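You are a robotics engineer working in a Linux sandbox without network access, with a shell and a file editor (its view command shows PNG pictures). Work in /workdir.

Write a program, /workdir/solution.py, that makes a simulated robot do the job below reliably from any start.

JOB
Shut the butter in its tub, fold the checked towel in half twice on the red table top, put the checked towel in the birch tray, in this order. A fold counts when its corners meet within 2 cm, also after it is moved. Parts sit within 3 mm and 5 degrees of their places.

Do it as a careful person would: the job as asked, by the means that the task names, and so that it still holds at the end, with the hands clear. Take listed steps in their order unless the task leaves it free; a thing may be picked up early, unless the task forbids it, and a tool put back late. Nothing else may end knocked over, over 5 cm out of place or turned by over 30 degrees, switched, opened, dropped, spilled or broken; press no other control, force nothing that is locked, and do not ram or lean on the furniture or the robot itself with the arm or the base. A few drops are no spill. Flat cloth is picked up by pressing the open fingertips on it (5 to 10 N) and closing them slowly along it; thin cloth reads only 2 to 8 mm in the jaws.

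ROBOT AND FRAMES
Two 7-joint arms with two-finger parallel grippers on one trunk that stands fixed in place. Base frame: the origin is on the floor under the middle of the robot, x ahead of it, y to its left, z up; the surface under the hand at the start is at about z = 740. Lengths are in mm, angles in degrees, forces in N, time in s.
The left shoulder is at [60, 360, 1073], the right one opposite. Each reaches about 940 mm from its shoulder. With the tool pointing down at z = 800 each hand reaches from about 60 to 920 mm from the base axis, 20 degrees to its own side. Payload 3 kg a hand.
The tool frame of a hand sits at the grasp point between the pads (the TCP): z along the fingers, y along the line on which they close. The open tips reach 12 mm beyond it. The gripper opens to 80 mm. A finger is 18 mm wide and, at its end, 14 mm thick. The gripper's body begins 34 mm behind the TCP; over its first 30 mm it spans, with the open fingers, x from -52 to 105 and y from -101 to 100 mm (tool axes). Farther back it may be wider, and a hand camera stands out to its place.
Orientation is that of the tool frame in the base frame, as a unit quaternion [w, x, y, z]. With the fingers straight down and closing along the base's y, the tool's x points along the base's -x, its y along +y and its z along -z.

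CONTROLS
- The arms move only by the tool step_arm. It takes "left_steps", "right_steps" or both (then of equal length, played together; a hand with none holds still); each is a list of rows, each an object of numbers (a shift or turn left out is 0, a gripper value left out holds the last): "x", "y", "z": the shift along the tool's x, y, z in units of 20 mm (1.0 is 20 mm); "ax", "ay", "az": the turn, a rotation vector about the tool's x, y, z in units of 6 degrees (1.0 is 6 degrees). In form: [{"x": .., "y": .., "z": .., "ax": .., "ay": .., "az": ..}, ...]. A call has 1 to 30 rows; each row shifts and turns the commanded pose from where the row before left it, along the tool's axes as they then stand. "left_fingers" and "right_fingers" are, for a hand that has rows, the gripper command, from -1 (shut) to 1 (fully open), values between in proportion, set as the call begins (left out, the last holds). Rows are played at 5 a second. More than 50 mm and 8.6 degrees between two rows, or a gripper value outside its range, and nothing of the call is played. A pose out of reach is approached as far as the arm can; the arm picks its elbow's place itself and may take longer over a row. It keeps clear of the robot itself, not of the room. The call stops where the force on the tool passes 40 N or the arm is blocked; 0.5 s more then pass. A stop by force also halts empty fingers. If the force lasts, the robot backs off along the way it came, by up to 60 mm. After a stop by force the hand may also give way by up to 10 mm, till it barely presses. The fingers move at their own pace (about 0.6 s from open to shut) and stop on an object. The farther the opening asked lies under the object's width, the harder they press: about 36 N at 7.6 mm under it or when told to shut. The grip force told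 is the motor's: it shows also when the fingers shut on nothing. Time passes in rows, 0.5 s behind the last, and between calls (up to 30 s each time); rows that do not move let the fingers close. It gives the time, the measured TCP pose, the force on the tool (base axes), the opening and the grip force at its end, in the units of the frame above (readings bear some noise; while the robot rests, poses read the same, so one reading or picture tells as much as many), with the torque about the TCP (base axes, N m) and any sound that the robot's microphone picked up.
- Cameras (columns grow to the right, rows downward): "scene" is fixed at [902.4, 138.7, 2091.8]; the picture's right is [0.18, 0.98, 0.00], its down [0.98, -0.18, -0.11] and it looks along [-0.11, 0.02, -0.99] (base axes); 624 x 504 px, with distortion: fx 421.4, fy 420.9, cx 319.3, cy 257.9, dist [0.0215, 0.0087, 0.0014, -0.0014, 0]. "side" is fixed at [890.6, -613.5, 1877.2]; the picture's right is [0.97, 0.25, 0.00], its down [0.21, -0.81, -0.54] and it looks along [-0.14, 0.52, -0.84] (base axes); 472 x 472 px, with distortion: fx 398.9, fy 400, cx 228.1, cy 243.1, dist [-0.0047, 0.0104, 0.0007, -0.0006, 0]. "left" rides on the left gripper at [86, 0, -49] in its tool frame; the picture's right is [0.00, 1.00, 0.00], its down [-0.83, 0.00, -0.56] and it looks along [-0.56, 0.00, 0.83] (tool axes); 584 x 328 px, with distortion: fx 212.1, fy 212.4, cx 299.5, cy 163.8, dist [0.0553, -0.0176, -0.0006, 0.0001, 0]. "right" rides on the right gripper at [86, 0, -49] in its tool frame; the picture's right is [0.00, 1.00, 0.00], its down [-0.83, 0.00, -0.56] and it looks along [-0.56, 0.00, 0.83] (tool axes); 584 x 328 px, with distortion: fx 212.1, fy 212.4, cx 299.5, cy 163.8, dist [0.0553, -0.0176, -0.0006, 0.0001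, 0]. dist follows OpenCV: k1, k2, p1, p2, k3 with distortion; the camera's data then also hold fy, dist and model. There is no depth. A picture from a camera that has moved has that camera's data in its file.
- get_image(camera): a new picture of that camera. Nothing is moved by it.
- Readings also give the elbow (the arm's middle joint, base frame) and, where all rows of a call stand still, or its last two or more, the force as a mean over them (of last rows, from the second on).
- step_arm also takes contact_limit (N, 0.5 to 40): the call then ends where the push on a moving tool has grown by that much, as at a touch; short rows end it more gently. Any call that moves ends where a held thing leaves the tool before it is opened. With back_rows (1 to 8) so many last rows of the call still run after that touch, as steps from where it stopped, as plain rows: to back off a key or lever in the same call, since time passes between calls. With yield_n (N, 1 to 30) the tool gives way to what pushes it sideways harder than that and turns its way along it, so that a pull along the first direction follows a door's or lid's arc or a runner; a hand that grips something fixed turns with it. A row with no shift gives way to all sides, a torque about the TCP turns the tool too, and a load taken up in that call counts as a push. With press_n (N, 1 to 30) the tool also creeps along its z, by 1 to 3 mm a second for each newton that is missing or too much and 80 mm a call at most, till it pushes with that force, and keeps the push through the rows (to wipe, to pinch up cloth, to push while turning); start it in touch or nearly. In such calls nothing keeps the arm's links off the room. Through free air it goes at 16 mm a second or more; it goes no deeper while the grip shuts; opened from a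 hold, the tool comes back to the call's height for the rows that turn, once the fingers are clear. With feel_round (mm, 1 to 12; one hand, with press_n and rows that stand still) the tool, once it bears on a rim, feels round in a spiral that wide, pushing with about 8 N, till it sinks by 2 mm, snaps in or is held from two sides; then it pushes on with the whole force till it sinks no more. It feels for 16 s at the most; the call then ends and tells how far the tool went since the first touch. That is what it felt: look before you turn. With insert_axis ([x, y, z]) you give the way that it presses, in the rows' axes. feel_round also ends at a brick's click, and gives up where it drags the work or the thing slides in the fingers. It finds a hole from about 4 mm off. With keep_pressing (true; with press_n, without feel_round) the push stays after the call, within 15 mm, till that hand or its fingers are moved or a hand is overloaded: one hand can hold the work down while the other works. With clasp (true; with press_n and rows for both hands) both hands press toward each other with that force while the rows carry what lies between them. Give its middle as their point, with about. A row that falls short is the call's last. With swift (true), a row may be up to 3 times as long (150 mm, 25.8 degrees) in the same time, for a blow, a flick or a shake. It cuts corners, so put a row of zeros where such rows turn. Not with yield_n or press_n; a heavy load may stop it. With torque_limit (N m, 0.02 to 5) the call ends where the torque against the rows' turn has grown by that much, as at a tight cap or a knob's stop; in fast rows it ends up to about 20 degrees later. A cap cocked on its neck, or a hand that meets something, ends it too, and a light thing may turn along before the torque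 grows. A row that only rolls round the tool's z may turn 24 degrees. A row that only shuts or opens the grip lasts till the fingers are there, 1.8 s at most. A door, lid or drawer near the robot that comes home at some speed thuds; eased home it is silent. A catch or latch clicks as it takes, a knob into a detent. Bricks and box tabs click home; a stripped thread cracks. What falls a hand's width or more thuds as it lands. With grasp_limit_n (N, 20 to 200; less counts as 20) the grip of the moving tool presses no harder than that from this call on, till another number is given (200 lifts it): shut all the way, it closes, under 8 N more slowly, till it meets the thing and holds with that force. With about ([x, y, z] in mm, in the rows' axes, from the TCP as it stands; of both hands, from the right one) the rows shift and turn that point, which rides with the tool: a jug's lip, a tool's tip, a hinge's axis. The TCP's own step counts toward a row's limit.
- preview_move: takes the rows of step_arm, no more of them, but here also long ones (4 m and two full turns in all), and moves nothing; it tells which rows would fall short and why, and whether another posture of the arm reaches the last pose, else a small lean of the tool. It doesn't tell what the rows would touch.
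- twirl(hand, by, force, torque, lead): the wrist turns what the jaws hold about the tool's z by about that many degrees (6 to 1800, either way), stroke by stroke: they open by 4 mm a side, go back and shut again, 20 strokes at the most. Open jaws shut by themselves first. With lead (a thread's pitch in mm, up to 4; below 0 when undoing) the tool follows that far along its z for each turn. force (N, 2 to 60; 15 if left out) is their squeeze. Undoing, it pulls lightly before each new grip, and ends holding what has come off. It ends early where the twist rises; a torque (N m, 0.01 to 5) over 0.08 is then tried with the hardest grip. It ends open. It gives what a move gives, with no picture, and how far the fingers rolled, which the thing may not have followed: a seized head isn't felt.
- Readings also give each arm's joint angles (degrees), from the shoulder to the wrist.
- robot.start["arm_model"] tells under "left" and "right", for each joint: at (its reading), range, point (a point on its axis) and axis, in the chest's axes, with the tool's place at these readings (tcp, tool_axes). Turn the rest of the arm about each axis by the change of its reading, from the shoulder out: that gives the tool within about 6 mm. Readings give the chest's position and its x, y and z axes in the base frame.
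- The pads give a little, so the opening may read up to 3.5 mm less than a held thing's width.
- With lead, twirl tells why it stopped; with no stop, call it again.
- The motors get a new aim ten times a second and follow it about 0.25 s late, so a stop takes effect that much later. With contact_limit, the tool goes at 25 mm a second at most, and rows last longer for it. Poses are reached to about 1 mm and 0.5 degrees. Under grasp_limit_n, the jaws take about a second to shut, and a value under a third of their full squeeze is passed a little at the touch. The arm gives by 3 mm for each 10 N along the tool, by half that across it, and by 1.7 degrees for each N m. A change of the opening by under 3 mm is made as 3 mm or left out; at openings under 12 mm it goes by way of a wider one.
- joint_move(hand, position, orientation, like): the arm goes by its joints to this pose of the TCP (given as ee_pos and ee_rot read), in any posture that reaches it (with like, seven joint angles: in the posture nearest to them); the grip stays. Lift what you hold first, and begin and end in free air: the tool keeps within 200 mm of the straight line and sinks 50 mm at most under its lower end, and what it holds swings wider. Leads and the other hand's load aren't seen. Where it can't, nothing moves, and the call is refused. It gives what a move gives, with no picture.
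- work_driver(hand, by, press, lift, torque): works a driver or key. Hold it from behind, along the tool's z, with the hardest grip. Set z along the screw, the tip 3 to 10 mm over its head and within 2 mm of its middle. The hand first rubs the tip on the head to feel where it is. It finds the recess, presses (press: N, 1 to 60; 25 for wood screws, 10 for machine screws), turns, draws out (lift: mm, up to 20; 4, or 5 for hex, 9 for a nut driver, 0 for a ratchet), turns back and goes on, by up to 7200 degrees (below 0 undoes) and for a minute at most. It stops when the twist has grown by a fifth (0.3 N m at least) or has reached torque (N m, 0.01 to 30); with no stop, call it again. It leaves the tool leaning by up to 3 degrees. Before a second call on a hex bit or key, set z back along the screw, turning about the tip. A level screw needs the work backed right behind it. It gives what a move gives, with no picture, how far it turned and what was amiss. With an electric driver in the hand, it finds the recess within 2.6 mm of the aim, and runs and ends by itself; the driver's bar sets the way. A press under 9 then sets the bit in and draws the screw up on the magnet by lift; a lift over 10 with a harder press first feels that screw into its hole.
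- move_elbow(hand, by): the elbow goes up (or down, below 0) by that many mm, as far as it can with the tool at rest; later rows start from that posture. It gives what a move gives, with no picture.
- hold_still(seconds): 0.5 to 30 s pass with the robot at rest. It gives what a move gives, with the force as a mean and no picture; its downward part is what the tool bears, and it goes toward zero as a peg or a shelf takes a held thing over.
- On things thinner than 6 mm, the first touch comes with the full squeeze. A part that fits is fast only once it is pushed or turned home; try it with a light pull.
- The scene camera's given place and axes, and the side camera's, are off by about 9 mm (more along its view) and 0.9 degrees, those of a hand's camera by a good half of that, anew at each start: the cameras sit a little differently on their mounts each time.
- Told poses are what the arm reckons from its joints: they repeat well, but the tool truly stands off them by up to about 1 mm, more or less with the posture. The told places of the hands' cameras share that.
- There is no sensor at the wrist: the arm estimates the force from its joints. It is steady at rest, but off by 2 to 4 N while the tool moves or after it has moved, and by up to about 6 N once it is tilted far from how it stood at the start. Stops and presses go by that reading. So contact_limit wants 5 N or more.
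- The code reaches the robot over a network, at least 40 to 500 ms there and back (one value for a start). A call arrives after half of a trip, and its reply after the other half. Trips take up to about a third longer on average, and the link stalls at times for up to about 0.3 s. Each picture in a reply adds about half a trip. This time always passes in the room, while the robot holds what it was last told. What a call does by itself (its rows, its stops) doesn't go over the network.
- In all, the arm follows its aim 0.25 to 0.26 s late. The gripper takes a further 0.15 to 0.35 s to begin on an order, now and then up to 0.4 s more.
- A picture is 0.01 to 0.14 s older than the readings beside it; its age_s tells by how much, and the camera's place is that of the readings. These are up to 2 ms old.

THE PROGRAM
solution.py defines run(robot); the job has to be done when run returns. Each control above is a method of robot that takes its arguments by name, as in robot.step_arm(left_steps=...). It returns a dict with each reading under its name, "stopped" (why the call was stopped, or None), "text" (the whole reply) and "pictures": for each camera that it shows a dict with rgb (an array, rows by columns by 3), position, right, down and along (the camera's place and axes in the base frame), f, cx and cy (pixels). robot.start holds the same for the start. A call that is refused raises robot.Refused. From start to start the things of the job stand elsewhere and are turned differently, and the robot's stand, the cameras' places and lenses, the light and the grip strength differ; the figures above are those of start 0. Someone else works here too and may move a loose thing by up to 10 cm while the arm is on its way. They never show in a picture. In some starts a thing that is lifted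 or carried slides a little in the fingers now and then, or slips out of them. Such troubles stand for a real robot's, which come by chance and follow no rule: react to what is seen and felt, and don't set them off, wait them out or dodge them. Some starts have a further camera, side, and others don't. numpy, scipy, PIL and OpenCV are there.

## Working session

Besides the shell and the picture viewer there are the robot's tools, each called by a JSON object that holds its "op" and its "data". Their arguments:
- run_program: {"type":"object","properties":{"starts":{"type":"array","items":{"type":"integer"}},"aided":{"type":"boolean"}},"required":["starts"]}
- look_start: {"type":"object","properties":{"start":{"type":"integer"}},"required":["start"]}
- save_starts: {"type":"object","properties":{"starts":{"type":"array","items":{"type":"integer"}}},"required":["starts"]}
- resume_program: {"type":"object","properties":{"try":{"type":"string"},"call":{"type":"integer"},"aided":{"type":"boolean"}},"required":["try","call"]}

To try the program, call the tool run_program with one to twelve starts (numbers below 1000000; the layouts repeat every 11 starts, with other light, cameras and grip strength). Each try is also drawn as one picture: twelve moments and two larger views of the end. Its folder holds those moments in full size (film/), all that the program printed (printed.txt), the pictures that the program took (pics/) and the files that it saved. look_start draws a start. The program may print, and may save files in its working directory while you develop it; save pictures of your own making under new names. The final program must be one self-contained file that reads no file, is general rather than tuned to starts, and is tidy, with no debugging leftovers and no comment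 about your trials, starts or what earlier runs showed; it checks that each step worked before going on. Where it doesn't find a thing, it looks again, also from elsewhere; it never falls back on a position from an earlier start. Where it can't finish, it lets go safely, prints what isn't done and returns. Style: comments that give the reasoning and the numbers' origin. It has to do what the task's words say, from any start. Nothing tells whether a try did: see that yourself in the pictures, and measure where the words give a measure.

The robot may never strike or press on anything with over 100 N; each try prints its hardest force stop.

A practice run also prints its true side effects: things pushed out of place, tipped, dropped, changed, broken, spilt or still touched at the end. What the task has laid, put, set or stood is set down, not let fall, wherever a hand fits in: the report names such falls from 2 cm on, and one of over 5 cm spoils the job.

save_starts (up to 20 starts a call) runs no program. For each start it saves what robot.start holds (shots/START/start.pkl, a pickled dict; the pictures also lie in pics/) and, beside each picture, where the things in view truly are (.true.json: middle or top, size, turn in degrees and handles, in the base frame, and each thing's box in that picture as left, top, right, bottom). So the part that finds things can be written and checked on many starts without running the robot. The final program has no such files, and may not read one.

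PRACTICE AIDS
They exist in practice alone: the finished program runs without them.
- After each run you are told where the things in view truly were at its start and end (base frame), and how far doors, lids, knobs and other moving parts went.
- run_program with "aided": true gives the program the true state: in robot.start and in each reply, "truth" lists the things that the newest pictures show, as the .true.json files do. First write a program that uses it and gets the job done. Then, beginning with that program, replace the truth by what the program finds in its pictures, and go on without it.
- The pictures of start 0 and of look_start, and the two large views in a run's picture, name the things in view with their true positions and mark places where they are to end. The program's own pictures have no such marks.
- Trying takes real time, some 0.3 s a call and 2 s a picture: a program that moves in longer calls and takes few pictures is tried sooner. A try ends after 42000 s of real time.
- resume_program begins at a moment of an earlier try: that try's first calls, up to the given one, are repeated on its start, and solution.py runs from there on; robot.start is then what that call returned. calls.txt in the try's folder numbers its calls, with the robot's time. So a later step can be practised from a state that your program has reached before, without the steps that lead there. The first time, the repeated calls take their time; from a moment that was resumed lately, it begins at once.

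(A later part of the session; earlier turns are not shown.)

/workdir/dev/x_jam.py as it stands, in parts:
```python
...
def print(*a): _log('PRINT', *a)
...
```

```bash
cd /workdir; cat dev/p2.py; cat dev/dbg.py; cat dev/tl2.py; ls runs/030_start107/pics | sed -n 50,110p | tr '\n' ' '
```

```text
# ---------------------------------------------------------------------------- arms

class Arms:
    """The two hands: their poses in the table's frame, their moves and their cameras."""

    def __init__(self, robot):
        self.robot, self.reading = robot, robot.start
        self.frame = UP * TABLE_HEIGHT, np.eye(3)
        self.mounts = dict.fromkeys(HANDS)
        self.load = self.stuck = None

    def pose(self, hand):
        origin, axes = self.frame
        tool = Rotation.from_quat(np.roll(self.reading[f'{hand}_ee_rot'], -1)).as_matrix()
        return (self.reading[f'{hand}_ee_pos'] + TIP * tool[:, 2] - origin) @ axes, axes.T @ tool

    def tip(self, hand):
        return self.pose(hand)[0]

    def opening(self, hand):
        return self.reading[f'{hand}_grip_width']

    def squeeze(self, hand):
        return self.reading[f'{hand}_gripper_force']

    def shoulder(self, hand):
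        origin, axes = self.frame
        return (SHOULDER * [1, SIDE[hand], 1] - origin) @ axes

    def lean_for(self, hand, place, heading=None):
        """The least lean that brings a place within reach, and its heading (outward by default)."""
        line = place - self.shoulder(hand)
        heading = bearing(line) if heading is None else heading
        for lean in np.arange(0, 70, 0.5):
            fingers = facing(0, lean, heading)[:, 2]
            wrist = line - WRIST_BACK * fingers
            aside = np.linalg.norm(np.cross(wrist, fingers)) - WRIST_ASIDE
            if np.hypot(wrist @ fingers, aside) < STRETCH:
                break
        return lean, heading

    def reaching(self, hand, place, yaw=0.0):
        """The pose at a place with the fingers as nearly upright as the arm allows."""
        return place, facing(yaw, *self.lean_for(hand, place))

    def look(self, *hands):
        return [View(self.robot.get_image(camera=hand)['pictures'][hand], self.frame,
                     self.mounts[hand], self.pose(hand), self.opening(hand)) for hand in hands]

    def _play(self, rows, opening, **options):
        for hand in rows:
            options[f'{hand}_steps'] = rows[hand]
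            if opening is not None:
                options[f'{hand}_fingers'] = float(np.clip(opening / 40 - 1, -1, 1))
        self.reading = self.robot.step_arm(**options)
        return self.reading['stopped']

    def stay(self, hands, rows, opening=None, **options):
        """Let rows pass at rest, while the fingers move or the tools press down."""
        self._play({hand: [{}] * rows for hand in hands}, opening, **options)

    def _paths(self, ways, step, turning):
        """Poses in even steps along the ways, the hands keeping time with each other."""
        def numbers(hand, pose):
            # Yaw is counted from the middle of the wrist's range, so no turn runs into its stop.
            tilt, middle = tilt_of(-pose[1][:, 2]), -55 * SIDE[hand]
            yaw = bearing(-(swing(tilt).T @ pose[1])[:, 0])
            return np.r_[pose[0], tilt, middle + wrap(yaw - middle)]

        marks = np.array([[numbers(hand, pose) for pose in [self.pose(hand)] + way]
                          for hand, way in ways.items()]).swapaxes(0, 1)
        path = [marks[0]]
        for start, end in zip(marks, marks[1:]):
            change = end - start
            shifts = np.linalg.norm(change[:, :3], axis=1) / step
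            turns = (np.linalg.norm(change[:, 3:5], axis=1) + np.abs(change[:, 5])) / turning
            path += list(np.linspace(start, end, int(max(*shifts, *turns)) + 2)[1:])
        path.append(path[-1])  # a row at rest, so that a picture taken next is a still one
        return {hand: [(p[k, :3], swing(p[k, 3:5]) @ facing(p[k, 5])) for p in path]
                for k, hand in enumerate(ways)}

    @staticmethod
    def _row(start, end):
        shift = (end[0] - start[0] - TIP * (end[1] - start[1])[:, 2]) @ start[1] / 20
        twist = np.degrees(Rotation.from_matrix(start[1].T @ end[1]).as_rotvec()) / 6
        return dict(zip(('x', 'y', 'z', 'ax', 'ay', 'az'), map(float, [*shift, *twist])))

    @staticmethod
    def _gap(one, other):
        """How far two poses differ; a degree counts as 3 mm, what it makes at the wrist."""
        twist = np.degrees(Rotation.from_matrix(one[1].T @ other[1]).magnitude())
        return np.linalg.norm(one[0] - other[0]) + 3 * twist

    def go(self, ways, opening=None, step=40.0, turning=8.0, **options):
        """Move hands together, each through its list of poses. True if a touch ended it.

        A call takes 30 rows, and may end early; the way is then gone on with from there.
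        """
        for _ in range(6):
            paths = self._paths(ways, step, turning)
            stop = self._play({hand: list(map(self._row, path[:30], path[1:]))
                               for hand, path in paths.items()}, opening, **options)
            if stop and 'left the tool' in stop:  # a light grip can seem lost when it isn't
                self.check_load()
            elif stop and 'contact_limit' in options:
                return True
            elif stop:
                raise Setback(f'a move was stopped: {stop}')
            gaps = np.array([[self._gap(pose, self.pose(hand)) for pose in path]
                             for hand, path in paths.items()])
            if not stop and gaps[:, -1].max() < 20 and gaps.shape[1] <= 31:
                return False
            reached = min(gaps.sum(0).argmin(), 30, gaps.shape[1] - 2)
            ways = {hand: path[reached + 1:] for hand, path in paths.items()}
        self.stuck = list(ways)[gaps[:, -1].argmax()]
        raise Setback(f"the {self.stuck} arm can't follow")

    def unwind(self):
        """Bring an arm that couldn't follow back to its usual posture, by its joints."""
        hand, self.stuck = self.stuck, None
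        if hand and self.tip(hand)[2] > 60:  # such a move may sink by 50 mm
            self.reading = self.robot.joint_move(
                hand=hand, position=[620, 320 * SIDE[hand], TABLE_HEIGHT + LOOKOUT],
                orientation=[0, 0, 1, 0], like=USUAL_POSTURE)

    def move(self, hand, *poses, **options):
        return self.go({hand: list(poses)}, **options)

    def settle(self, hand, pose, **options):
        """Go to a pose exactly. The first move after a touch ends some mm off, the next doesn't."""
        for _ in range(3):
            self.move(hand, pose, **options)
            miss = np.linalg.norm(self.tip(hand) - pose[0])
            if miss < 1.2:
                break
        if miss > 4:
            raise Setback(f'the {hand} hand fell {miss:.0f} mm short of its place')

    def lower(self, hand, place, axes):
        """Go on slowly, and stop at a touch. The force reading wanders by up to 4 N."""
        return self.move(hand, (place, axes), contact_limit=6)

    def rise(self, hands, z, **options):
        """Lift the hands straight up, to this height at least."""
        self.go({hand: [(at(self.tip(hand), max(z, self.tip(hand)[2])), self.pose(hand)[1])]
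                 for hand in hands}, **options)

    def check_load(self):
        if self.load and not self.load.is_held():
            name, self.load = self.load.name, None
            raise Setback(f'the {name} slipped out of the fingers')


# ======== debug tail
import builtins as _b, pickle as _pk, time as _t, traceback as _tb
np.set_printoptions(precision=1, suppress=True, linewidth=200)
_lf = open('log.txt', 'w')
_S = dict(n=0, pic=0, t=0, truth=[], arms=None)
def _log(*a): _b.print(f"[{_S['n']} {_S['t']:.0f}s]", *a, file=_lf, flush=True)
def print(*a):
    _log('PRINT', *a)
    if not str(a[0]).startswith('Done'): _b.print(*a)
class _Robot:
    def __init__(s, r): s._r = r; s.start = r.start; s.Refused = r.Refused
    def __getattr__(s, name):
        def f(**kw):
            r = getattr(s._r, name)(**kw); _S['n'] += 1
            if r.get('truth'): _S['truth'] = r['truth']
            _S['t'] = r.get('time_s', _S['t']) or _S['t']
            if name == 'get_image':
                a = _S['arms']; h = kw['camera']
                _pk.dump(dict(picture=r['pictures'][h], frame=a.frame, mount=a.mounts[h], pose=a.pose(h), opening=a.opening(h), truth=r.get('truth')), open(f"v{_S['n']:03d}_{h}.pkl", 'wb'))
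            elif r.get('stopped'): _log('STOP', r['stopped'][:50], [(h, r[h + '_ee_pos'], r[h + '_ft_force']) for h in HANDS if h + '_steps' in kw])
            if name == 'step_arm':
                for h in HANDS:
                    j = r[h + '_joint angles']
                    if h + '_steps' in kw and (j[3] < 46 or max(abs(j[0]), abs(j[2]), abs(j[4])) > 158 or abs(j[1]) > 93 or not -200 < j[6] < 110 or j[5] < -27): _log('JOINT', h, j, r[h + '_ee_pos'])
            if _S.get('trace') and name == 'step_arm': _log('  tr', _S['trace'], [(np.array(r[h + '_ee_pos']) - _S['arms'].frame[0], r[h + '_grip_width']) for h in HANDS if h + '_steps' in kw], _tw())
            return r
        return f
def _tr(name, key='centre'):
    for t in _S['truth']:
        if t['name'] == name and key in t: return t
def _loc(p):
    o, ax = _S['arms'].frame; p = np.array(p, float)
    return (p - o[:p.shape[-1]]) @ ax[:p.shape[-1], :p.shape[-1]]
_N = dict(tub='butter tub', lid='butter tub lid', butter='fluted butter pat')
def _foot(n):
    t = _tr(_N[n])
    return None if t is None else _loc([*t['centre'][:2], t['foot_top_z'][0]])
def _rnd(n, r):
    f = _foot(n)
    if r is None: return f'{n} None true {f}'
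    return f"{n} {r.foot} sc {r.score:.2f} tilt {slope(r.axis):.1f} " + ('' if f is None else f"err {r.foot - f} ttilt {_tr(_N[n])['tilt']}")
def _tw():
    t = _tr('checked towel')
    if not t: return ''
    c = _loc(t['own_corners']); D = lambda i, j: int(np.linalg.norm(c[i] - c[j]))
    return f"true {c.round().astype(int).tolist()} d01,32 {D(0,1)} {D(3,2)} d03,12 {D(0,3)} {D(1,2)}"
def _rc(r): return 'None' if r is None else f'{r.centre} {r.angle:.1f} {r.size}'
def _hook(cls, name, text):
    f = getattr(cls, name, None)
    if f is None: return
    def g(s, *a, **k):
        r = f(s, *a, **k)
        try: _log(name, text(s, r, *a))
        except Exception as e: _log(name, 'logerr', repr(e))
        return r
    setattr(cls, name, g)
_hook(Dairy, 'inspect', lambda s, r, sh, *a: _rnd(sh.name, r))
_hook(Dairy, 'tub_below', lambda s, r, *a: _rnd('tub', r))
_hook(Dairy, 'in_hand', lambda s, r, sh, *a: f"{sh.name} {r} true {None if _foot(sh.name) is None else (_foot(sh.name) - s.arms.tip(s.hand), _tr(_N[sh.name])['tilt'])}")
_hook(Dairy, 'close_on_butter', lambda s, r: f'{s.arms.opening(s.hand)} {s.arms.squeeze(s.hand)}')
_hook(Dairy, 'holds_butter', lambda s, r: f"{r} g {s.arms.squeeze(s.hand)} true {None if _foot('butter') is None else _foot('butter') - s.arms.tip(s.hand)}")
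_hook(Dairy, 'press_lid', lambda s, r, *a: f'{r}')
_hook(Laundry, 'find_towel', lambda s, r, *a: f'{_rc(r)} stray {s.stray:.1f} {_tw()}')
_hook(Laundry, 'measure', lambda s, r, *a: f'{_rc(r[0])} {r[1]:.1f}')
_hook(Laundry, 'grip_edge', lambda s, r, w, pb: f'{[s.arms.opening(h) for h in w([])]}')
_hook(Laundry, 'far_side', lambda s, r, *a: f'{r[0]} {r[1]:.1f} {_tw()}')
_hook(Dairy, 'butter_in_tub', lambda s, r: f'{r}')
_hook(Laundry, 'room_in_tray', lambda s, r: f"{r:.1f} towel {_rc(s.towel)} tray {_rc(s.tray)} rel {(s.towel.centre - s.tray.centre) @ rect_axes(s.tray).T} {_tw()}")
def _trace(name):
    f = getattr(Laundry, name)
    def g(s, *a):
        _S['trace'] = f'{name}{s.layers}'
        try: return f(s, *a)
        finally: _S['trace'] = None
    setattr(Laundry, name, g)
_trace('fold'); _trace('lay_down'); _trace('lift_packet')
_sl = Laundry.slide
def _slide(s, hands, spots, yaws, opening, centre, rotation):
    _log('slide', _rc(s.towel), 'by', centre - s.towel.centre, round(rotation, 1)); _sl(s, hands, spots, yaws, opening, centre, rotation)
Laundry.slide = _slide
_st = Arms.stay
def _stay(s, hands, rows, opening=None, **o):
    _st(s, hands, rows, opening, **o)
    if 'press_n' in o: _log('press', o['press_n'], [(s.tip(h), s.reading[h + '_ft_force'][2]) for h in hands])
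Arms.stay = _stay
_go, _pl = Arms.go, Arms._play
def _play(s, *a, **k):
    _S['plays'] = _S.get('plays', 0) + 1; return _pl(s, *a, **k)
def _goo(s, ways, *a, **k):
    _S['plays'] = 0; r = _go(s, ways, *a, **k)
    if _S['plays'] > 1: _log('GO', _S['plays'], [(h, w[-1][0]) for h, w in ways.items()])
    return r
Arms.go, Arms._play = _goo, _play
_ft = find_tray
def find_tray(*a):
    r = _ft(*a); t = _tr('birch tray', 'top')
    _log('tray', _rc(r), '' if not (t and r) else f"err {r.centre - _loc(t['top'][:2])}")
    return r
_sv = survey
def survey(arms):
    r = _sv(arms); _log('survey', arms.frame[0], round(bearing(arms.frame[1][:, 0]), 2), _rc(r), arms.mounts)
    return r
_ai = Arms.__init__
def _init(s, *a): _ai(s, *a); _S['arms'] = s
Arms.__init__ = _init
_run = run
def run(robot):
    try: _run(_Robot(robot))
    except Exception: _log(_tb.format_exc()); raise
import sys,time,glob,pickle
for k in (1,2,3,4): exec(open(f'dev/p{k}.py').read())
np.set_printoptions(precision=1,suppress=True,linewidth=200)
def ld(run,n):
    f=glob.glob(f'runs/{run}/v{n:03d}_*.pkl')[0]; d=pickle.load(open(f,'rb'))
    v=View(d['picture'],d['frame'],d['mount'],d['pose'],d['opening']); v.rgb=d['picture']['rgb']; v.d=d; v.tip=d['pose'][0]
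    return v
def show(vs,cols=3,k=1.0,dim=True):
    ims=[]
    for v in vs:
        im=v.rgb[...,::-1].copy()
        if dim: im[v.free<1]//=2
        ims.append(im)
    while len(ims)%cols: ims.append(ims[0]*0)
    cv2.imwrite('dev/m.png',cv2.resize(np.vstack([np.hstack(ims[i:i+cols]) for i in range(0,len(ims),cols)]),None,fx=k,fy=k,interpolation=cv2.INTER_AREA))
def plan(v,lo,hi,z=3,step=.6):
    P=grid(lo,hi,step,z); px=v.pixels(P).astype(np.float32)
    return cv2.remap(v.rgb[...,::-1].copy(),px,None,cv2.INTER_CUBIC)[::-1,::-1]
050_left.png 054_left.json 054_left.png 072_left.json 072_left.png 075_left.json 075_left.png 076_left.json 076_left.png 084_left.json 084_left.png 087_left.json 087_left.png 088_left.json 088_left.png 091_left.json 091_left.png 095_left.json 095_left.png 097_left.json 097_left.png 101_left.json 101_left.png 112_left.json 112_left.png 113_right.json 113_right.png 116_left.json 116_left.png 117_right.json 117_right.png 121_left.json 121_left.png 125_left.json 125_left.png 127_left.json 127_left.png 128_right.json 128_right.png 132_left.json 132_left.png 133_right.json 133_right.png 138_left.json 138_left.png 139_right.json 139_right.png 143_left.json 143_left.png 144_right.json 144_right.png 147_left.json 147_left.png 151_left.json 151_left.png 153_left.json 153_left.png 154_right.json 154_right.png 158_left.json 158_left.png 
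```

```bash
cd /workdir; cat dev/p4.py
```

```text
# ---------------------------------------------------------------------------- the towel

class Laundry:
    """Folds the towel twice and lays it in the tray, with the hand on the tray's side.

    The towel is kept as a rectangle whose angle stays with the cloth as that is turned.
    """

    def __init__(self, arms, table):
        self.arms, self.table = arms, table
        self.tray = self.carrier = self.helper = None
        self.towel = self.views = self.stray = None  # as last measured
        self.flat = None  # the open towel's size
        self.layers = 1

    # -- looking

    def find_tray(self):
        for view in overviews(self.arms):
            self.tray = find_tray([view], self.table)
            if self.tray:
                self.carrier = self.carrier or hand_for(self.tray.centre)
                self.helper, = set(HANDS) - {self.carrier}
                return
        raise Setback("the birch tray isn't to be seen")

    def height(self):
        return 2.5 * self.layers  # a layer is under 2 mm thick, but they lie loosely

    def measure(self, views, guess, size, reach=15):
        return fit_rect(views, guess, size, self.height(), 'cloth', ['table', 'wood'], reach)

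    def find_towel(self):
        """Measure the towel from both of its ends; where it hangs over, its size is known."""
        arms, towel = self.arms, self.towel
        arms.rise(HANDS, CLEAR)
        for x, y, yaw in ((0, 0, 90), (-60, 0, 45), (-60, 120, 0), (-60, -120, 0)):
            centre = towel.centre if towel else self.table.centre
            middle = np.clip(centre, (130, -200), (250, 200)) + [x, y]
            spread = max(np.ptp(corners(towel)[:, 1]) / 2 - 30, 150) if towel else 200
            arms.go({hand: [(at(middle, LOOKOUT) + [0, side * spread, 0], facing(-side * yaw))]
                     for hand, side in SIDE.items()}, opening=80)
            self.views = arms.look(*HANDS)
            rough = find_towel(self.views, self.table, towel.angle if towel else 0)
            if rough:
                found, self.stray = self.measure(self.views, rough, (towel or rough).size)
                if found:
                    self.towel = found
                    return found
        raise Setback("the towel isn't to be seen")

    # -- sliding

    def slide(self, hands, spots, yaws, opening, centre, rotation):
        """Press on the towel and slide it till it has this centre and has turned by so much."""
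        arms, towel = self.arms, self.towel

        def ways(*stages):
            """Stages are (share of the shift, share of the turn, z)."""
            return {hand: [(at(towel.centre + shifted * (centre - towel.centre), z)
                            + turn('z', turned * rotation) @ at(spot - towel.centre, 0),
                            facing(yaw + turned * rotation)) for shifted, turned, z in stages]
                    for hand, spot, yaw in zip(hands, spots, yaws)}

        if len(hands) == 1:
            park(arms, *set(HANDS) - set(hands))
        arms.go(ways((0, 0, CLEAR), (0, 0, 20)), opening)
        arms.go(ways((0, 0, 3 + self.layers)), step=10)
        # 9 N holds the cloth under the fingers while it slips on the top.
        arms.stay(hands, 5, press_n=9)
        z = np.mean([arms.tip(hand)[2] for hand in hands])
        # A shift away from the edge is made early, so that no corner swings out over it.
        early = 0.9 if centre[0] > towel.centre[0] else 0.5
        arms.go(ways((early, 0.5, z), (1, 1, z)), step=18, turning=7.6, press_n=9)
        arms.rise(hands, CLEAR)
        self.towel = Rect(centre, towel.angle + rotation, towel.size)

    def draw(self, edge):
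        """Draw the open towel by its near side to this x, which also pulls out its ridges."""
        towel = self.towel
        spots = [towel.centre + [50 - towel.size[0] / 2, SIDE[hand] * towel.size[1] / 3]
                 @ rect_axes(towel) for hand in HANDS]
        centre = np.array([edge + towel.size[0] / 2, towel.centre[1]])
        self.slide(HANDS, spots, [towel.angle - 90, towel.angle + 90], 10, centre, -towel.angle)

    def shove(self, hand, centre, rotation, yaw):
        """Slide the folded towel by its middle, the open fingers ending at this yaw."""
        self.slide([hand], [self.towel.centre], [yaw - rotation], 80, centre, rotation)

    def slide_back(self):
        """Bring a strip that hangs too far down back onto the table, where it lies flat again."""
        towel = self.find_towel()
        if self.layers == 1:
            self.draw(12)
        else:
            shift = max(10 - corners(towel)[:, 0].min(), 0)
            self.shove(self.helper, towel.centre + [shift, 0], 0, 90 * SIDE[self.carrier])

    # -- folding

    def grip_edge(self, ways, put_back):
        """Take the strip that stands off the table by its faces; ways makes poses of (x, z).

        The strip droops, most steeply at a crease, and a finger that simply shut on it would
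        stand it on edge between the jaws. So the lower finger goes in under the hem, sweeps it
        outward on the arc in which it hangs, and comes back in only when it lies level.
        """
        arms, z = self.arms, 1 + self.layers
        hands = list(ways([]))

        def move_lower_finger(opening, *points):
            to_middle = opening / 2 * toward(FLAT_LEAN)
            arms.go(ways([tuple(point + to_middle) for point in points]), opening, step=10)

        def is_held():
            # One layer reads about 2 mm and four 5 mm; a hem jammed on edge reads 10 or more.
            return all(0.7 < arms.opening(hand) < 4.5 + self.layers for hand in hands)

        arms.go(ways([(-65, 60), (-65, -10)]), opening=62)
        try:
            move_lower_finger(62, (-7, -40), (-6, -30), (-12, -17), (-18, -3))
            move_lower_finger(40, (-14, -2))
            move_lower_finger(20, (-10, -2))
            move_lower_finger(0, (GRIP_X, z))
            arms.stay(hands, 3, 0)
            if not is_held():
                raise Setback("the fingers missed the towel's edge")
        except Setback:
            # The hands must leave outward, as the lower fingers could catch under the top.
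            arms.stay(hands, 3, 76)
            arms.go(ways([(-65, z), (-65, 60)]))
            self.slide_back()
            raise
        arms.load = Load('towel', is_held, put_back)

    def lower_fold(self):
        """Give up a fold: the lifted side is let go low over the table."""
        arms = self.arms
        arms.load = None
        arms.go({hand: [(at(arms.tip(hand), 30), arms.pose(hand)[1])] for hand in HANDS})
        arms.stay(HANDS, 3, 70)

    def far_side(self, far, middle, size):
        """The middle and the angle of the line through the lying half's two far corners."""
        views, part = self.arms.look(*HANDS), size * [0.3, 1]
        guess = Rect(np.array([far - part[0] / 2, middle]), 0.0, part)
        lying, _ = self.measure(views, guess, part, 30)
        if lying is None:
            raise Setback("the towel's far side isn't to be seen")
        left, _, _, right = cloth_corners(views, lying, self.height())
        return (left + right) / 2, bearing(left - right) - 90

    def fold(self):
        """Take the near side at both ends and lay its corners on the far ones."""
        arms, towel = self.arms, aligned(self.towel, 0)
        length, width = towel.size
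        far_left, near_left, near_right, far_right = cloth_corners(self.views, towel, self.height())
        middle, skew = (near_left[1] + near_right[1]) / 2, bearing(far_left - far_right) - 90
        bite = GRIP_X + length - (far_left[0] + far_right[0]) / 2  # the cloth behind the tips
        # Close together the wrists are splayed, to keep the grippers' bodies apart.
        spread = max(width / 2 - 30, 55)
        roll = 12 if spread < 100 else 0

        def ways(points, spread=spread):
            """Points are (x, z), and may go on with lean, y of the middle, and turn."""
            poses = {hand: [] for hand in HANDS}
            for point in points:
                x, z, lean, y, angle = point + (FLAT_LEAN, middle, 0)[len(point) - 2:]
                axes = turn('z', angle)
                for hand, side in SIDE.items():
                    poses[hand].append(([x, y, z] + axes[:, 1] * side * spread,
                                        axes @ facing(-90 * side, lean, 0, -roll * side)))
            return poses

        arms.go(ways([(-50, 80)], max(spread, 170)), opening=76)
        self.grip_edge(ways, self.lower_fold)

        # The lift first drags the towel nearer, which stretches it and brings its far side into
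        # reach. Hanging from 62 % of the fold's height it takes the line of a chain, whose pull
        # (the drag of the lying part) is the weight of about 100 mm of cloth.
        crease, height = 32.0, length / 2 - bite
        far, z = crease + length / 2, 0.62 * height
        x = far - (length - bite) + np.sqrt(z * z + 200 * z) - 100 * np.arccosh(1 + z / 100)
        arms.go(ways([(GRIP_X - 15, 20, 65), (x, z, 38), ((x + crease) / 2, 0.9 * height, 18),
                      (crease, height, 0)]), step=25)
        arms.check_load()

        # The lying half has moved, so its far side is measured again from the top of the arc.
        (far, y), angle = self.far_side(far, middle, towel.size)
        # Two layers bend more widely round the finger, and reach 7 mm farther once let go.
        x, twist = far - bite - 7 * (self.layers - 1), angle - skew

        # The hands come down at 45 degrees, so that the top layer neither drags nor bunches. They
        # let go 12 mm up, as the bite hangs bent round the finger, and tip it forward.
        z, lean = 13 + self.layers, -8
        turning = x + 5 - z
        halfway = (crease + turning) / 2, (height + z) / 2
        arms.go(ways([(*halfway, lean, middle + 0.8 * (y - middle), 0.8 * twist),
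                      (turning, z + 3, lean, y, twist), (x, z, lean, y, twist)]), step=18)
        arms.check_load()
        arms.load = None
        arms.stay(HANDS, 3, 70)
        arms.go(ways([(x + 5, 45, -4, y, twist), (x - 20, 130, 0, y, twist)]), step=25)
        self.layers *= 2
        folded = Rect(np.array([far - length / 4, y]), angle, np.array([length / 2, width]))
        self.towel = aligned(folded, self.towel.angle)

    def check_fold(self, size):
        """Layers that miss each other by 20 mm widen the outline by half of that, or all of it."""
        excess = self.find_towel().size - size
        if np.abs(excess).max() > 20 or self.stray > 12:
            raise Failed(f'the fold came out {np.abs(excess).max():.0f} mm off')
        self.towel = self.towel._replace(size=size)

    def fold_once(self):
        if self.tray is None:
            self.find_tray()
        if self.layers == 1:
            self.find_towel()
            if self.flat is None:
                # Drawn up to the edge it lies smooth and all in view, and is measured.
                self.draw(12)
                self.flat = self.find_towel().size
            for attempt in range(5):
                self.towel = self.towel._replace(size=self.flat)
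                miss = self.towel.centre[0] - self.flat[0] / 2 + OVERHANG
                if abs(miss) < 3 + attempt and abs(self.towel.angle) < 0.8 + 0.2 * attempt:
                    break
                self.draw(-OVERHANG)
                self.find_towel()
            else:
                raise Setback("the towel won't lie along the table's edge")
            self.fold()
        self.check_fold(self.flat / [2, 1])

    def fold_again(self):
        # The strip is turned end on, its open side away from the tray.
        angle = -90 * SIDE[self.carrier]
        if self.layers == 2:
            for attempt in range(6):
                if attempt or abs(self.towel.angle) > 30:  # else it has only just been measured
                    self.towel = self.find_towel()._replace(size=self.flat / [2, 1])
                centre = np.array([self.flat[1] / 2 - OVERHANG, 0])
                rotation, miss = angle - self.towel.angle, self.towel.centre[0] - centre[0]
                if abs(rotation) < 2 + attempt / 2 and abs(miss) < 4 + attempt:
                    break
                # The long strip bends, and follows some 4 degrees short.
                rotation += 4 * np.sign(rotation) * (abs(rotation) > 1)
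                self.shove(self.carrier, centre, rotation, angle)
            else:
                raise Setback("the towel won't lie end on to the table's edge")
            self.fold()
        self.check_fold(self.flat / 2)

    # -- into the tray

    def corner_grip(self):
        """Where the packet is taken, and the heading in which it then hangs from the fingers.

        At the corner where all four layers end, the jaws pin them together; taken anywhere else
        they would part as it hangs. The grip is 26 and 30 mm in from the two open sides.
        """
        towel, side = self.towel, SIDE[self.carrier]
        outward = np.array([toward(towel.angle), toward(towel.angle + 90 * side)])
        grip = towel.centre + (towel.size / 2 - [26, 30]) @ outward
        return grip, bearing(-outward[1]) - side * SLANT

    def bring_corner_to_edge(self):
        side = SIDE[self.carrier]
        for attempt in range(6):
            self.towel = self.towel._replace(size=self.flat / 2)
            grip, heading = self.corner_grip()
            rotation = -wrap(heading)
            offset = (turn('z', rotation) @ at(self.towel.centre - grip, 0))[:2]
            if abs(rotation) > 20:
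                # A wide turn is made clear of the edge, in the middle of the wrist's range.
                self.shove(self.helper, np.array([160, 20 * side]), rotation,
                           45 * side + rotation / 2)
            elif abs(rotation) > 3 + attempt or abs(grip[0] - GRIP_X) > 3 + attempt / 2:
                self.shove(self.helper, np.array([GRIP_X + offset[0], self.towel.centre[1]]),
                           rotation, 90 * side)
            else:
                return
            self.find_towel()
        raise Setback("the towel's corner won't come to the table's edge")

    def way_down(self, place, angle):
        """The poses that lay the hanging packet on a place, with its first crease at the angle.

        Its low end is set down, and dragged by 20 mm, which keeps it from rucking. Then the hand
        comes back and down, to where the leaning gripper just clears the tray's rim.
        """
        hand, side = self.carrier, SIDE[self.carrier]
        grip, heading = self.corner_grip()
        hang = ((corners(self.towel) - grip) @ toward(heading)).max()
        hung, heading = heading, wrap(angle - side * SLANT, 180)
        end = place + turn('z', heading - hung) @ at(grip - self.towel.centre, 0)
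        top = end + at((hang + 20) * toward(heading), hang + 45)
        first = max(self.arms.lean_for(hand, top, heading)[0], 8)
        return [(end + at(along * toward(heading), z), facing(heading - 90 * side, lean, heading))
                for along, z, lean in ((hang + 20, hang + 45, first), (hang + 20, hang + 6, first),
                                       (hang - 26, hang - 12, first), (55, 90, 35), (17, 53, 35),
                                       (13, 45, 35), (-9, 80, 35), (0, 150, 0))]

    def way_into_tray(self):
        """The way down into the tray, or None if that stands too far off."""
        angle = self.tray.angle + 90 * (self.flat[0] > self.flat[1])  # long side along long side
        way = self.way_down(at(self.tray.centre, TRAY_FLOOR), angle)
        return way if slope(-way[0][1][:, 2]) < 55 else None

    def lay_down(self, way):
        arms, hand = self.arms, self.carrier
        arms.move(hand, way[0], step=30, turning=6)
        arms.move(hand, *way[1:3], step=12)
        arms.move(hand, *way[3:6], step=16)
        arms.load = None
        arms.stay([hand], 3, 50)
        arms.move(hand, *way[6:], step=20)

    def lay_on_table(self):
        park(self.arms, self.helper)
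        place, side = np.array([170.0, 0, 0]), SIDE[self.carrier]
        self.lay_down(self.way_down(place, 0))
        self.towel = Rect(place[:2], 90.0 * side, self.flat / 2)

    def lift_packet(self):
        """Take the packet by its corner, and follow it as it peels off and hangs free."""
        arms, hand, side = self.arms, self.carrier, SIDE[self.carrier]
        grip, heading = self.corner_grip()
        hang = ((corners(self.towel) - grip) @ toward(heading)).max()

        def ways(points):
            """Points are (x, z), and may go on with the lean."""
            return {hand: [(np.array([x, grip[1], z]), facing(-90 * side, *(lean or [FLAT_LEAN])))
                           for x, z, *lean in points]}

        park(arms, self.helper)
        arms.go(ways([(-50, 80)]), opening=76)
        self.grip_edge(ways, self.lay_on_table)
        arms.go(ways([(GRIP_X, 30, 55), (14, 90, 25), (hang - 94, hang - 50, 8),
                      (hang - 54, hang + 45, 8)]), step=20)

    def lay_in_tray(self):
        """Bring the packet over the tray, following that if it has been moved, and lay it in."""
        arms, side = self.arms, SIDE[self.carrier]
        for _ in range(4):
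            way = self.way_into_tray()
            if way is None:
                raise Setback('the tray has been moved out of reach')
            arms.move(self.carrier, way[0], step=30, turning=6)
            arms.check_load()
            # The packet hides much of the tray, so the other hand looks on from 400 mm aside.
            place = np.array([150, self.tray.centre[1] - 400 * side, 300])
            arms.move(self.helper, (place, facing(90 * side, 20, 90 * side)), opening=80)
            seen = find_tray(arms.look(*HANDS), self.table, self.tray)
            if seen is None:
                raise Setback("the birch tray isn't to be seen")
            if np.abs(corners(seen) - corners(self.tray)).max() < 15:
                self.lay_down(way)
                self.towel = Rect(seen.centre, seen.angle + 90, self.flat / 2)
                return
            self.tray = seen
        raise Setback("the tray doesn't stay in its place")

    def room_in_tray(self):
        """The least gap between the packet and the tray's walls; below 0 if it lies over one."""
        arms, hand = self.arms, self.carrier
        views = []
        for yaw, shift in ((0, [-100, 0]), (-90 * SIDE[hand], [-20, 50 * SIDE[hand]])):
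            place = at(self.tray.centre + shift, LOOKOUT)
            arms.move(hand, arms.reaching(hand, place, yaw), opening=80)
            views += arms.look(hand)
        self.tray = find_tray(views, self.table, self.tray) or self.tray
        rough = find_towel(views, self.table, self.towel.angle)
        towel = rough and self.measure(views, rough, self.flat / 2)[0]
        if towel is None:
            raise Setback("the towel isn't to be seen")
        self.towel = towel
        return margin(self.tray, corners(towel)).min() - TRAY_WALL

    def bring_tray_in_reach(self):
        for _ in range(3):
            self.find_tray()
            if self.way_into_tray():
                return
            hook = self.tray.centre - [TRAY_SIZE[1] / 2 - 25, 0]
            run_up = margin(self.tray, hook) - TRAY_WALL
            pull_nearer(self.arms, self.carrier, hook, TRAY_FLOOR + 8, run_up + 60)
        raise Setback('the tray stands out of reach')

    def put_in_tray(self):
        if margin(self.tray, self.towel.centre) < 0:
            self.bring_tray_in_reach()
            if margin(self.tray, corners(self.find_towel())).max() < 0:
                self.bring_corner_to_edge()
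                self.lift_packet()
                self.lay_in_tray()
        # Sliding it once it touches the tray would drag the tray along.
        if self.room_in_tray() < -8:
            raise Failed('the towel lies over the rim of the tray')


# ---------------------------------------------------------------------------- the job

def let_go(arms):
    """Set down whatever is still held, and lift the hands clear."""
    def set_down():
        arms.check_load()
        if arms.load:
            arms.load.put_back()

    def open_and_rise():
        arms.load = None
        for hand in HANDS:
            # Opening by a little frees the fingers without their striking the tub's wall.
            if arms.squeeze(hand) > 1:
                arms.stay([hand], 3, arms.opening(hand) + 12)
        arms.rise(HANDS, CLEAR + 40, step=15)

    for step in (set_down, open_and_rise, arms.unwind):
        try:
            step()
        except (Setback, arms.robot.Refused) as trouble:
            print(f'While letting go: {trouble}.')


def persist(arms, step):
    """Do a step, from a new look each time that it goes wrong."""
    for _ in range(TRIES):
        try:
            return step()
        except (Setback, arms.robot.Refused) as trouble:
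            print(f'Setback: {trouble}.')
            let_go(arms)
    raise Failed(f'it went wrong {TRIES} times')


def run(robot):
    arms = Arms(robot)
    undone = ['put the butter in the tub', 'shut the tub', 'fold the towel once',
              'fold it again', 'put it in the tray']
    try:
        table = persist(arms, lambda: survey(arms))
        dairy, laundry = Dairy(arms, table), Laundry(arms, table)
        for step in (dairy.put_butter_in_tub, dairy.shut_tub,
                     laundry.fold_once, laundry.fold_again, laundry.put_in_tray):
            persist(arms, step)
            print(f'Done: {undone.pop(0)}.')
        persist(arms, lambda: park(arms, *HANDS))
    except Failed as trouble:
        let_go(arms)
        print(f"Stopped, because {trouble}. Not done: {'; '.join(undone) or 'park the hands'}.")
```

```bash
cd /workdir; python3 - <<'E'
import cv2,glob,numpy as np
fs=sorted(glob.glob('runs/030_start107/pics/*_left.png'))
fs=[f for f in fs if 84<=int(f.split('/')[-1][:3])<=150]
print([f.split('/')[-1][:3] for f in fs])
ims=[]
for f in fs:
    im=cv2.imread(f); cv2.putText(im,f.split('/')[-1][:3],(5,20),0,0.7,(0,255,255),2); ims.append(im)
while len(ims)%3: ims.append(ims[0]*0)
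cv2.imwrite('dev/m.png',np.vstack([np.hstack(ims[i:i+3]) for i in range(0,len(ims),3)]))
E
```

```text
['084', '087', '088', '091', '095', '097', '101', '112', '116', '121', '125', '127', '132', '138', '143', '147']
```

View /workdir/dev/m.png

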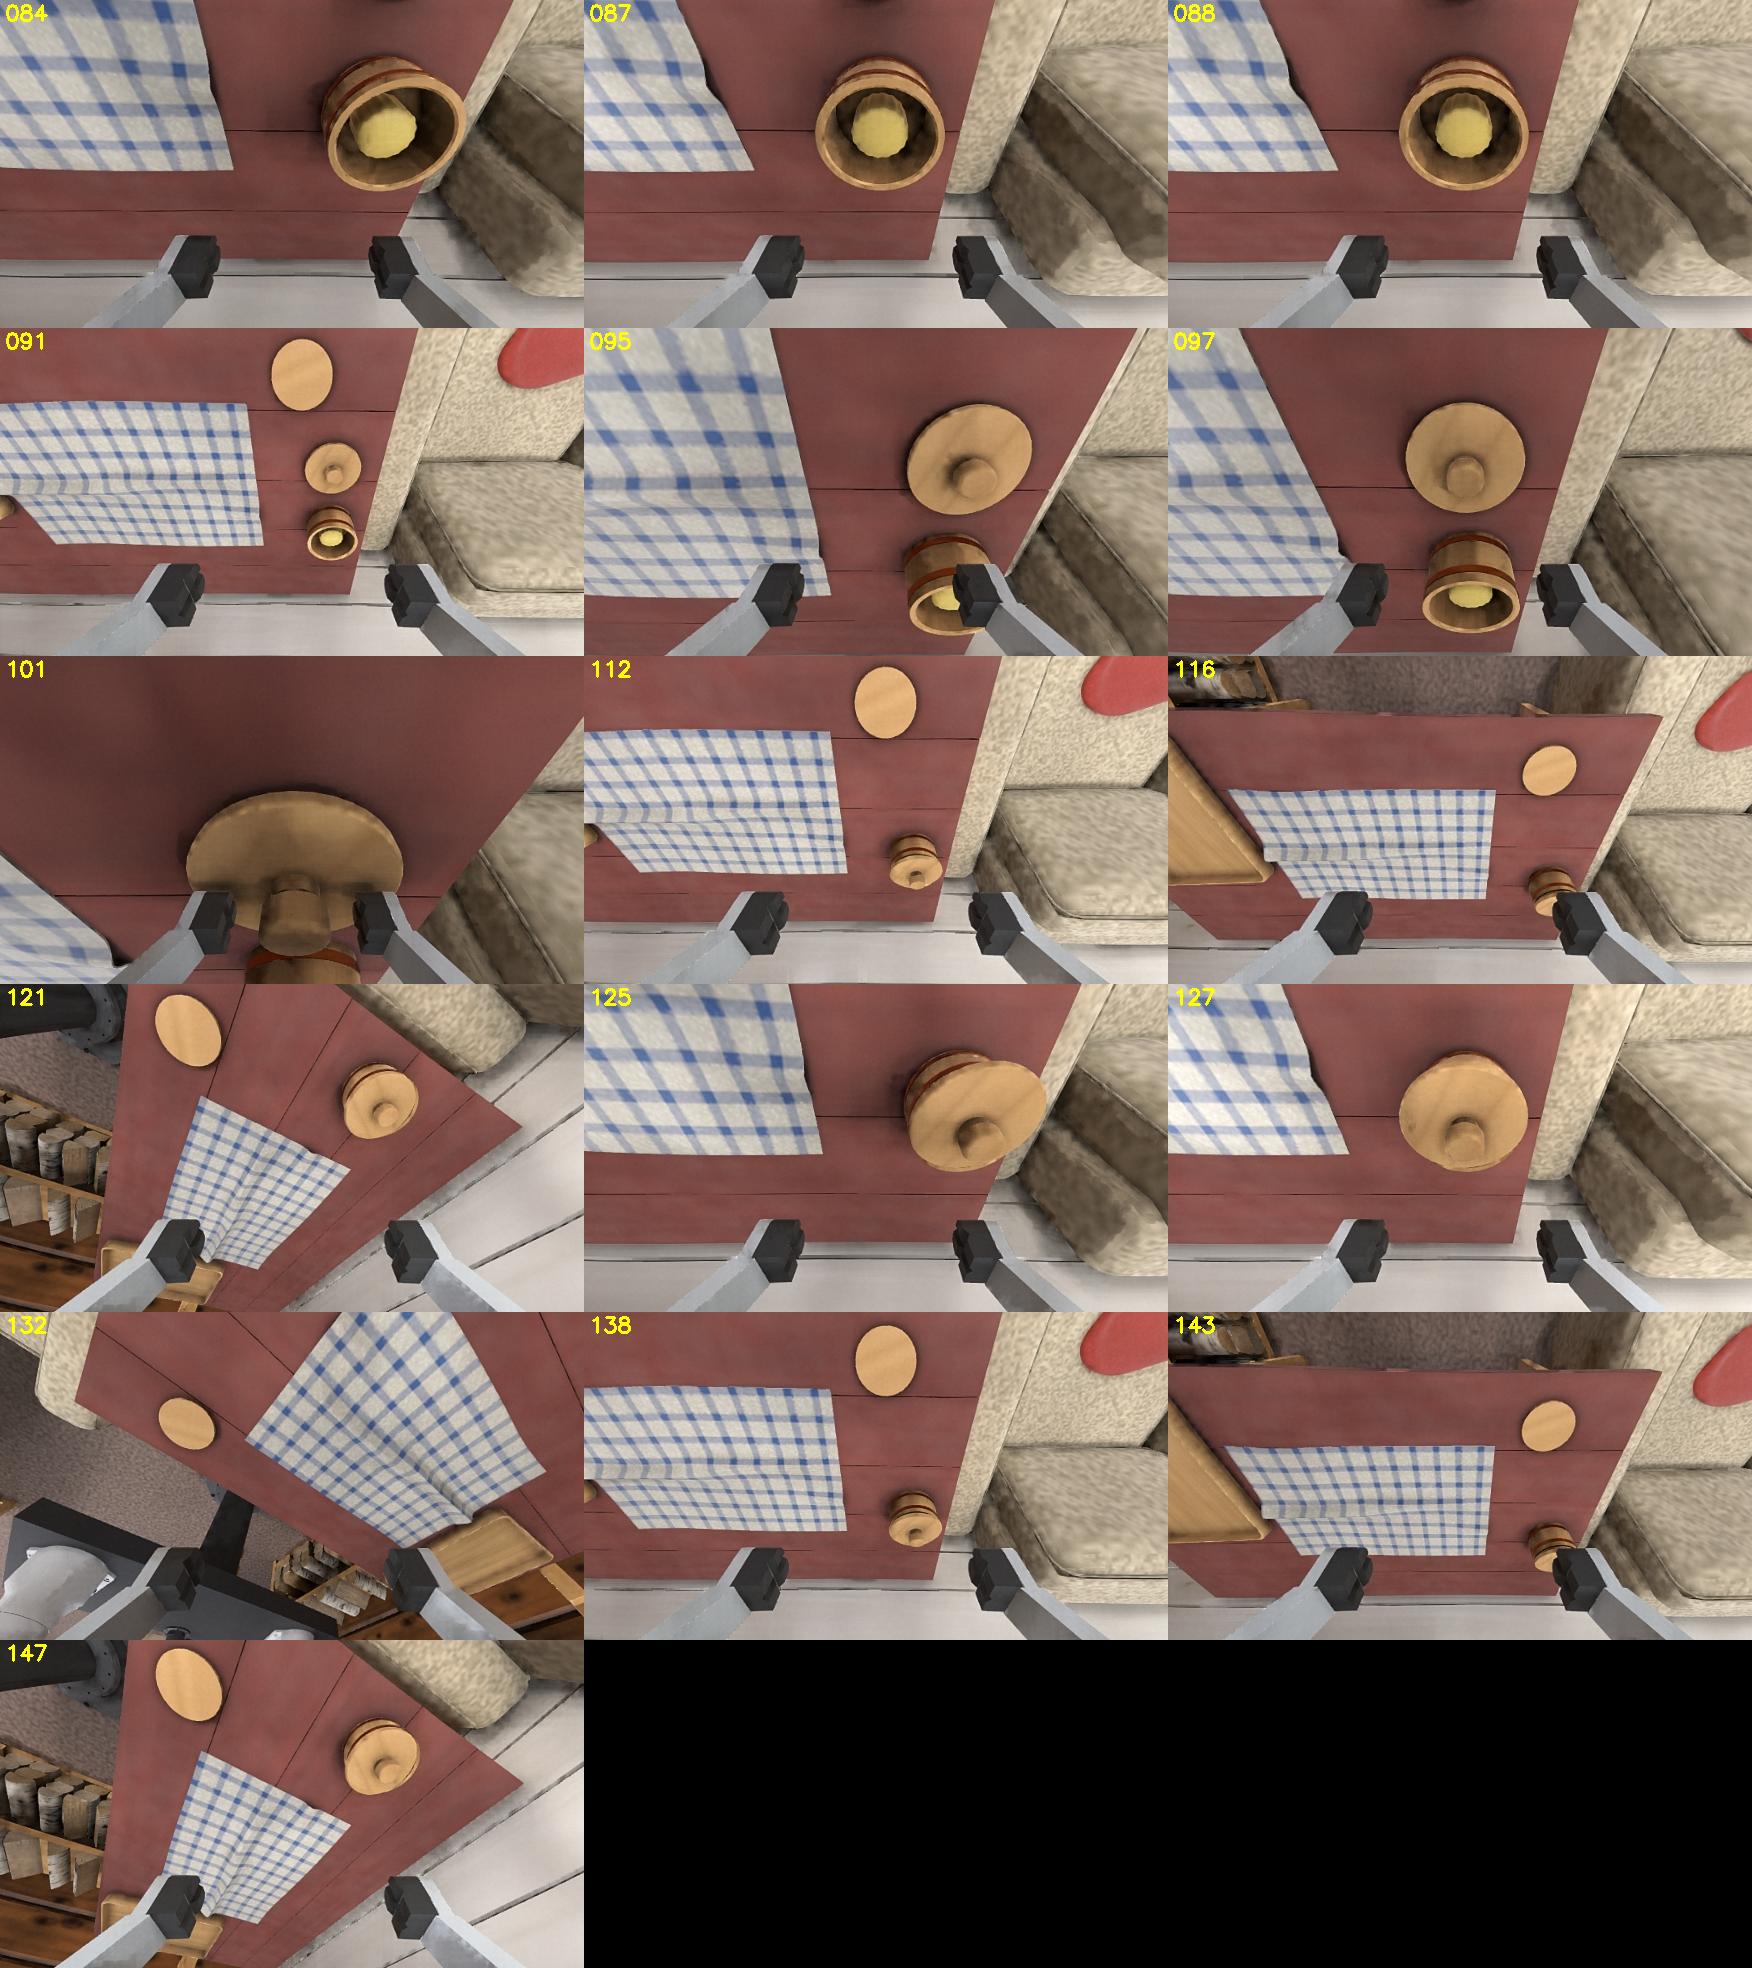

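```bash
cd /workdir; cat runs/030_start107/pics/125_left.json; echo; ls runs/030_start107/pics | grep png | head -24 | tr '\n' ' '; cat dev/mkres.py; ls dev; du -sh runs; df -h /workdir | tail -1
```

```text
{"position": [766.3, 294.9, 954.6], "right": [-0.0017, 1.0, 0.0012], "down": [0.8123, 0.0007, 0.5832], "along": [0.5832, 0.0021, -0.8124], "f": 212.1, "cx": 299.5, "cy": 163.8, "fy": 212.4, "dist": [0.0553, -0.0176, -0.0006, 0.0001, 0], "model": "radial", "age_s": 0.037}
000_left.png 000_right.png 000_scene.png 000_side.png 002_left.png 003_right.png 006_left.png 007_right.png 015_left.png 016_right.png 018_left.png 019_right.png 022_left.png 023_right.png 025_left.png 026_right.png 029_left.png 030_right.png 034_left.png 037_left.png 040_left.png 041_left.png 044_left.png 048_left.png """mkres.py EXPERIMENT RUN:CALL ... : solution.py that goes on from these moments"""
import sys,glob,re,pickle,numpy as np
S={}
def rect(t):
    m=re.search(r'\[([^\]]*)\] (-?[\d.]+) \[([^\]]*)\]',t); return [list(map(float,m.group(1).split())),float(m.group(2)),list(map(float,m.group(3).split()))]
for a in sys.argv[2:]:
    run,call=a.split(':'); call=int(call); d='runs/'+run; st=dict(mounts={},layers=1,name=run,call=call,flat=None,towel=None,tray=None)
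    for f in sorted(glob.glob(d+'/v*.pkl')):
        if int(f.split('/v')[1][:3])>call: break
        p=pickle.load(open(f,'rb')); h=f.split('_')[-1][:-4]
        if p['mount'] is not None: st['mounts'][h]=p['mount'].round(3).tolist(); st['frame']=[x.round(6).tolist() for x in p['frame']]
    k=0
    for l in open(d+'/log.txt').read().splitlines():
        m=re.match(r'\[(\d+) (\d+)s\] (\S+) (.*)',l)
        if not m or int(m.group(1))>call: continue
        if m.group(3)=='survey': st['table']=rect(m.group(4).split(']',1)[1])
        if m.group(3)=='tray' and 'None' not in l and st['tray'] is None: st['tray']=rect(m.group(4))
        if m.group(3)=='find_towel':
            st['towel']=rect(m.group(4)); k+=1
            if k==2: st['flat']=st['towel'][2]
        if 'Done: fold' in l: st['layers']*=2
    line=[l for l in open(d+'/calls.txt') if re.match(rf'\s*{call}\b',l)][0]
    st['t']=float(re.search(r'([\d.]+) s',line).group(1)); S[a]=st; print(a,line.strip()[:100],st['layers'],st['towel'],st['flat'])
src=''.join(open(f'dev/{n}.py').read() for n in ('p1','p2','p3','p4','dbg'))
src+=f'''
STATES={list(S.values())!r}
def _resume(robot):
    st=min(STATES,key=lambda s:abs(s['t']-robot.start['time_s'])); _log('resume',st['name'],st['call'],robot.start['time_s'])
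    R=lambda r:r and Rect(np.array(r[0]),r[1],np.array(r[2]))
    arms=Arms(robot); arms.frame=tuple(map(np.array,st['frame'])); arms.mounts={{h:np.array(m) for h,m in st['mounts'].items()}}
    L=Laundry(arms,R(st['table'])); L.towel=R(st['towel']); L.tray=R(st['tray']); L.layers=st['layers']; L.flat=st['flat'] and np.array(st['flat'])
    if L.tray: L.carrier,L.helper=hand_for(L.tray.centre),hand_for(-L.tray.centre)
    experiment(robot,arms,L,st)
_run=_resume
'''+open(f'dev/{sys.argv[1]}.py').read()
open('solution.py','w').write(src)
cd.py
crop.py
dbg.py
e1.py
e10.py
e11.py
e12.py
e13.py
e14.py
e15.py
e16.py
e17.py
e2.py
e3.py
e4.py
e5.py
e6.py
e7.py
e8.py
e9.py
ed.py
edge_test.py
final_a.py
gs.py
gs2.py
h10.py
h12.py
lib0.py
m.png
mkres.py
mont.py
mounts.pkl
p1.py
p2.py
p3.py
p4.py
sc0.png
sc12.png
sc16.png
sc4.png
sc8.png
sum.py
t1.py
t10.py
t2.py
t3.py
t4.py
t5.py
t6.py
t7.py
t8.py
t9.py
tl.py
tl2.py
v1.py
vec.py
vlib.py
x1.py
x2.py
x3.py
x_jam.py
4.7G	runs
/dev/vda        252G  6.3G   75G   8% /
```

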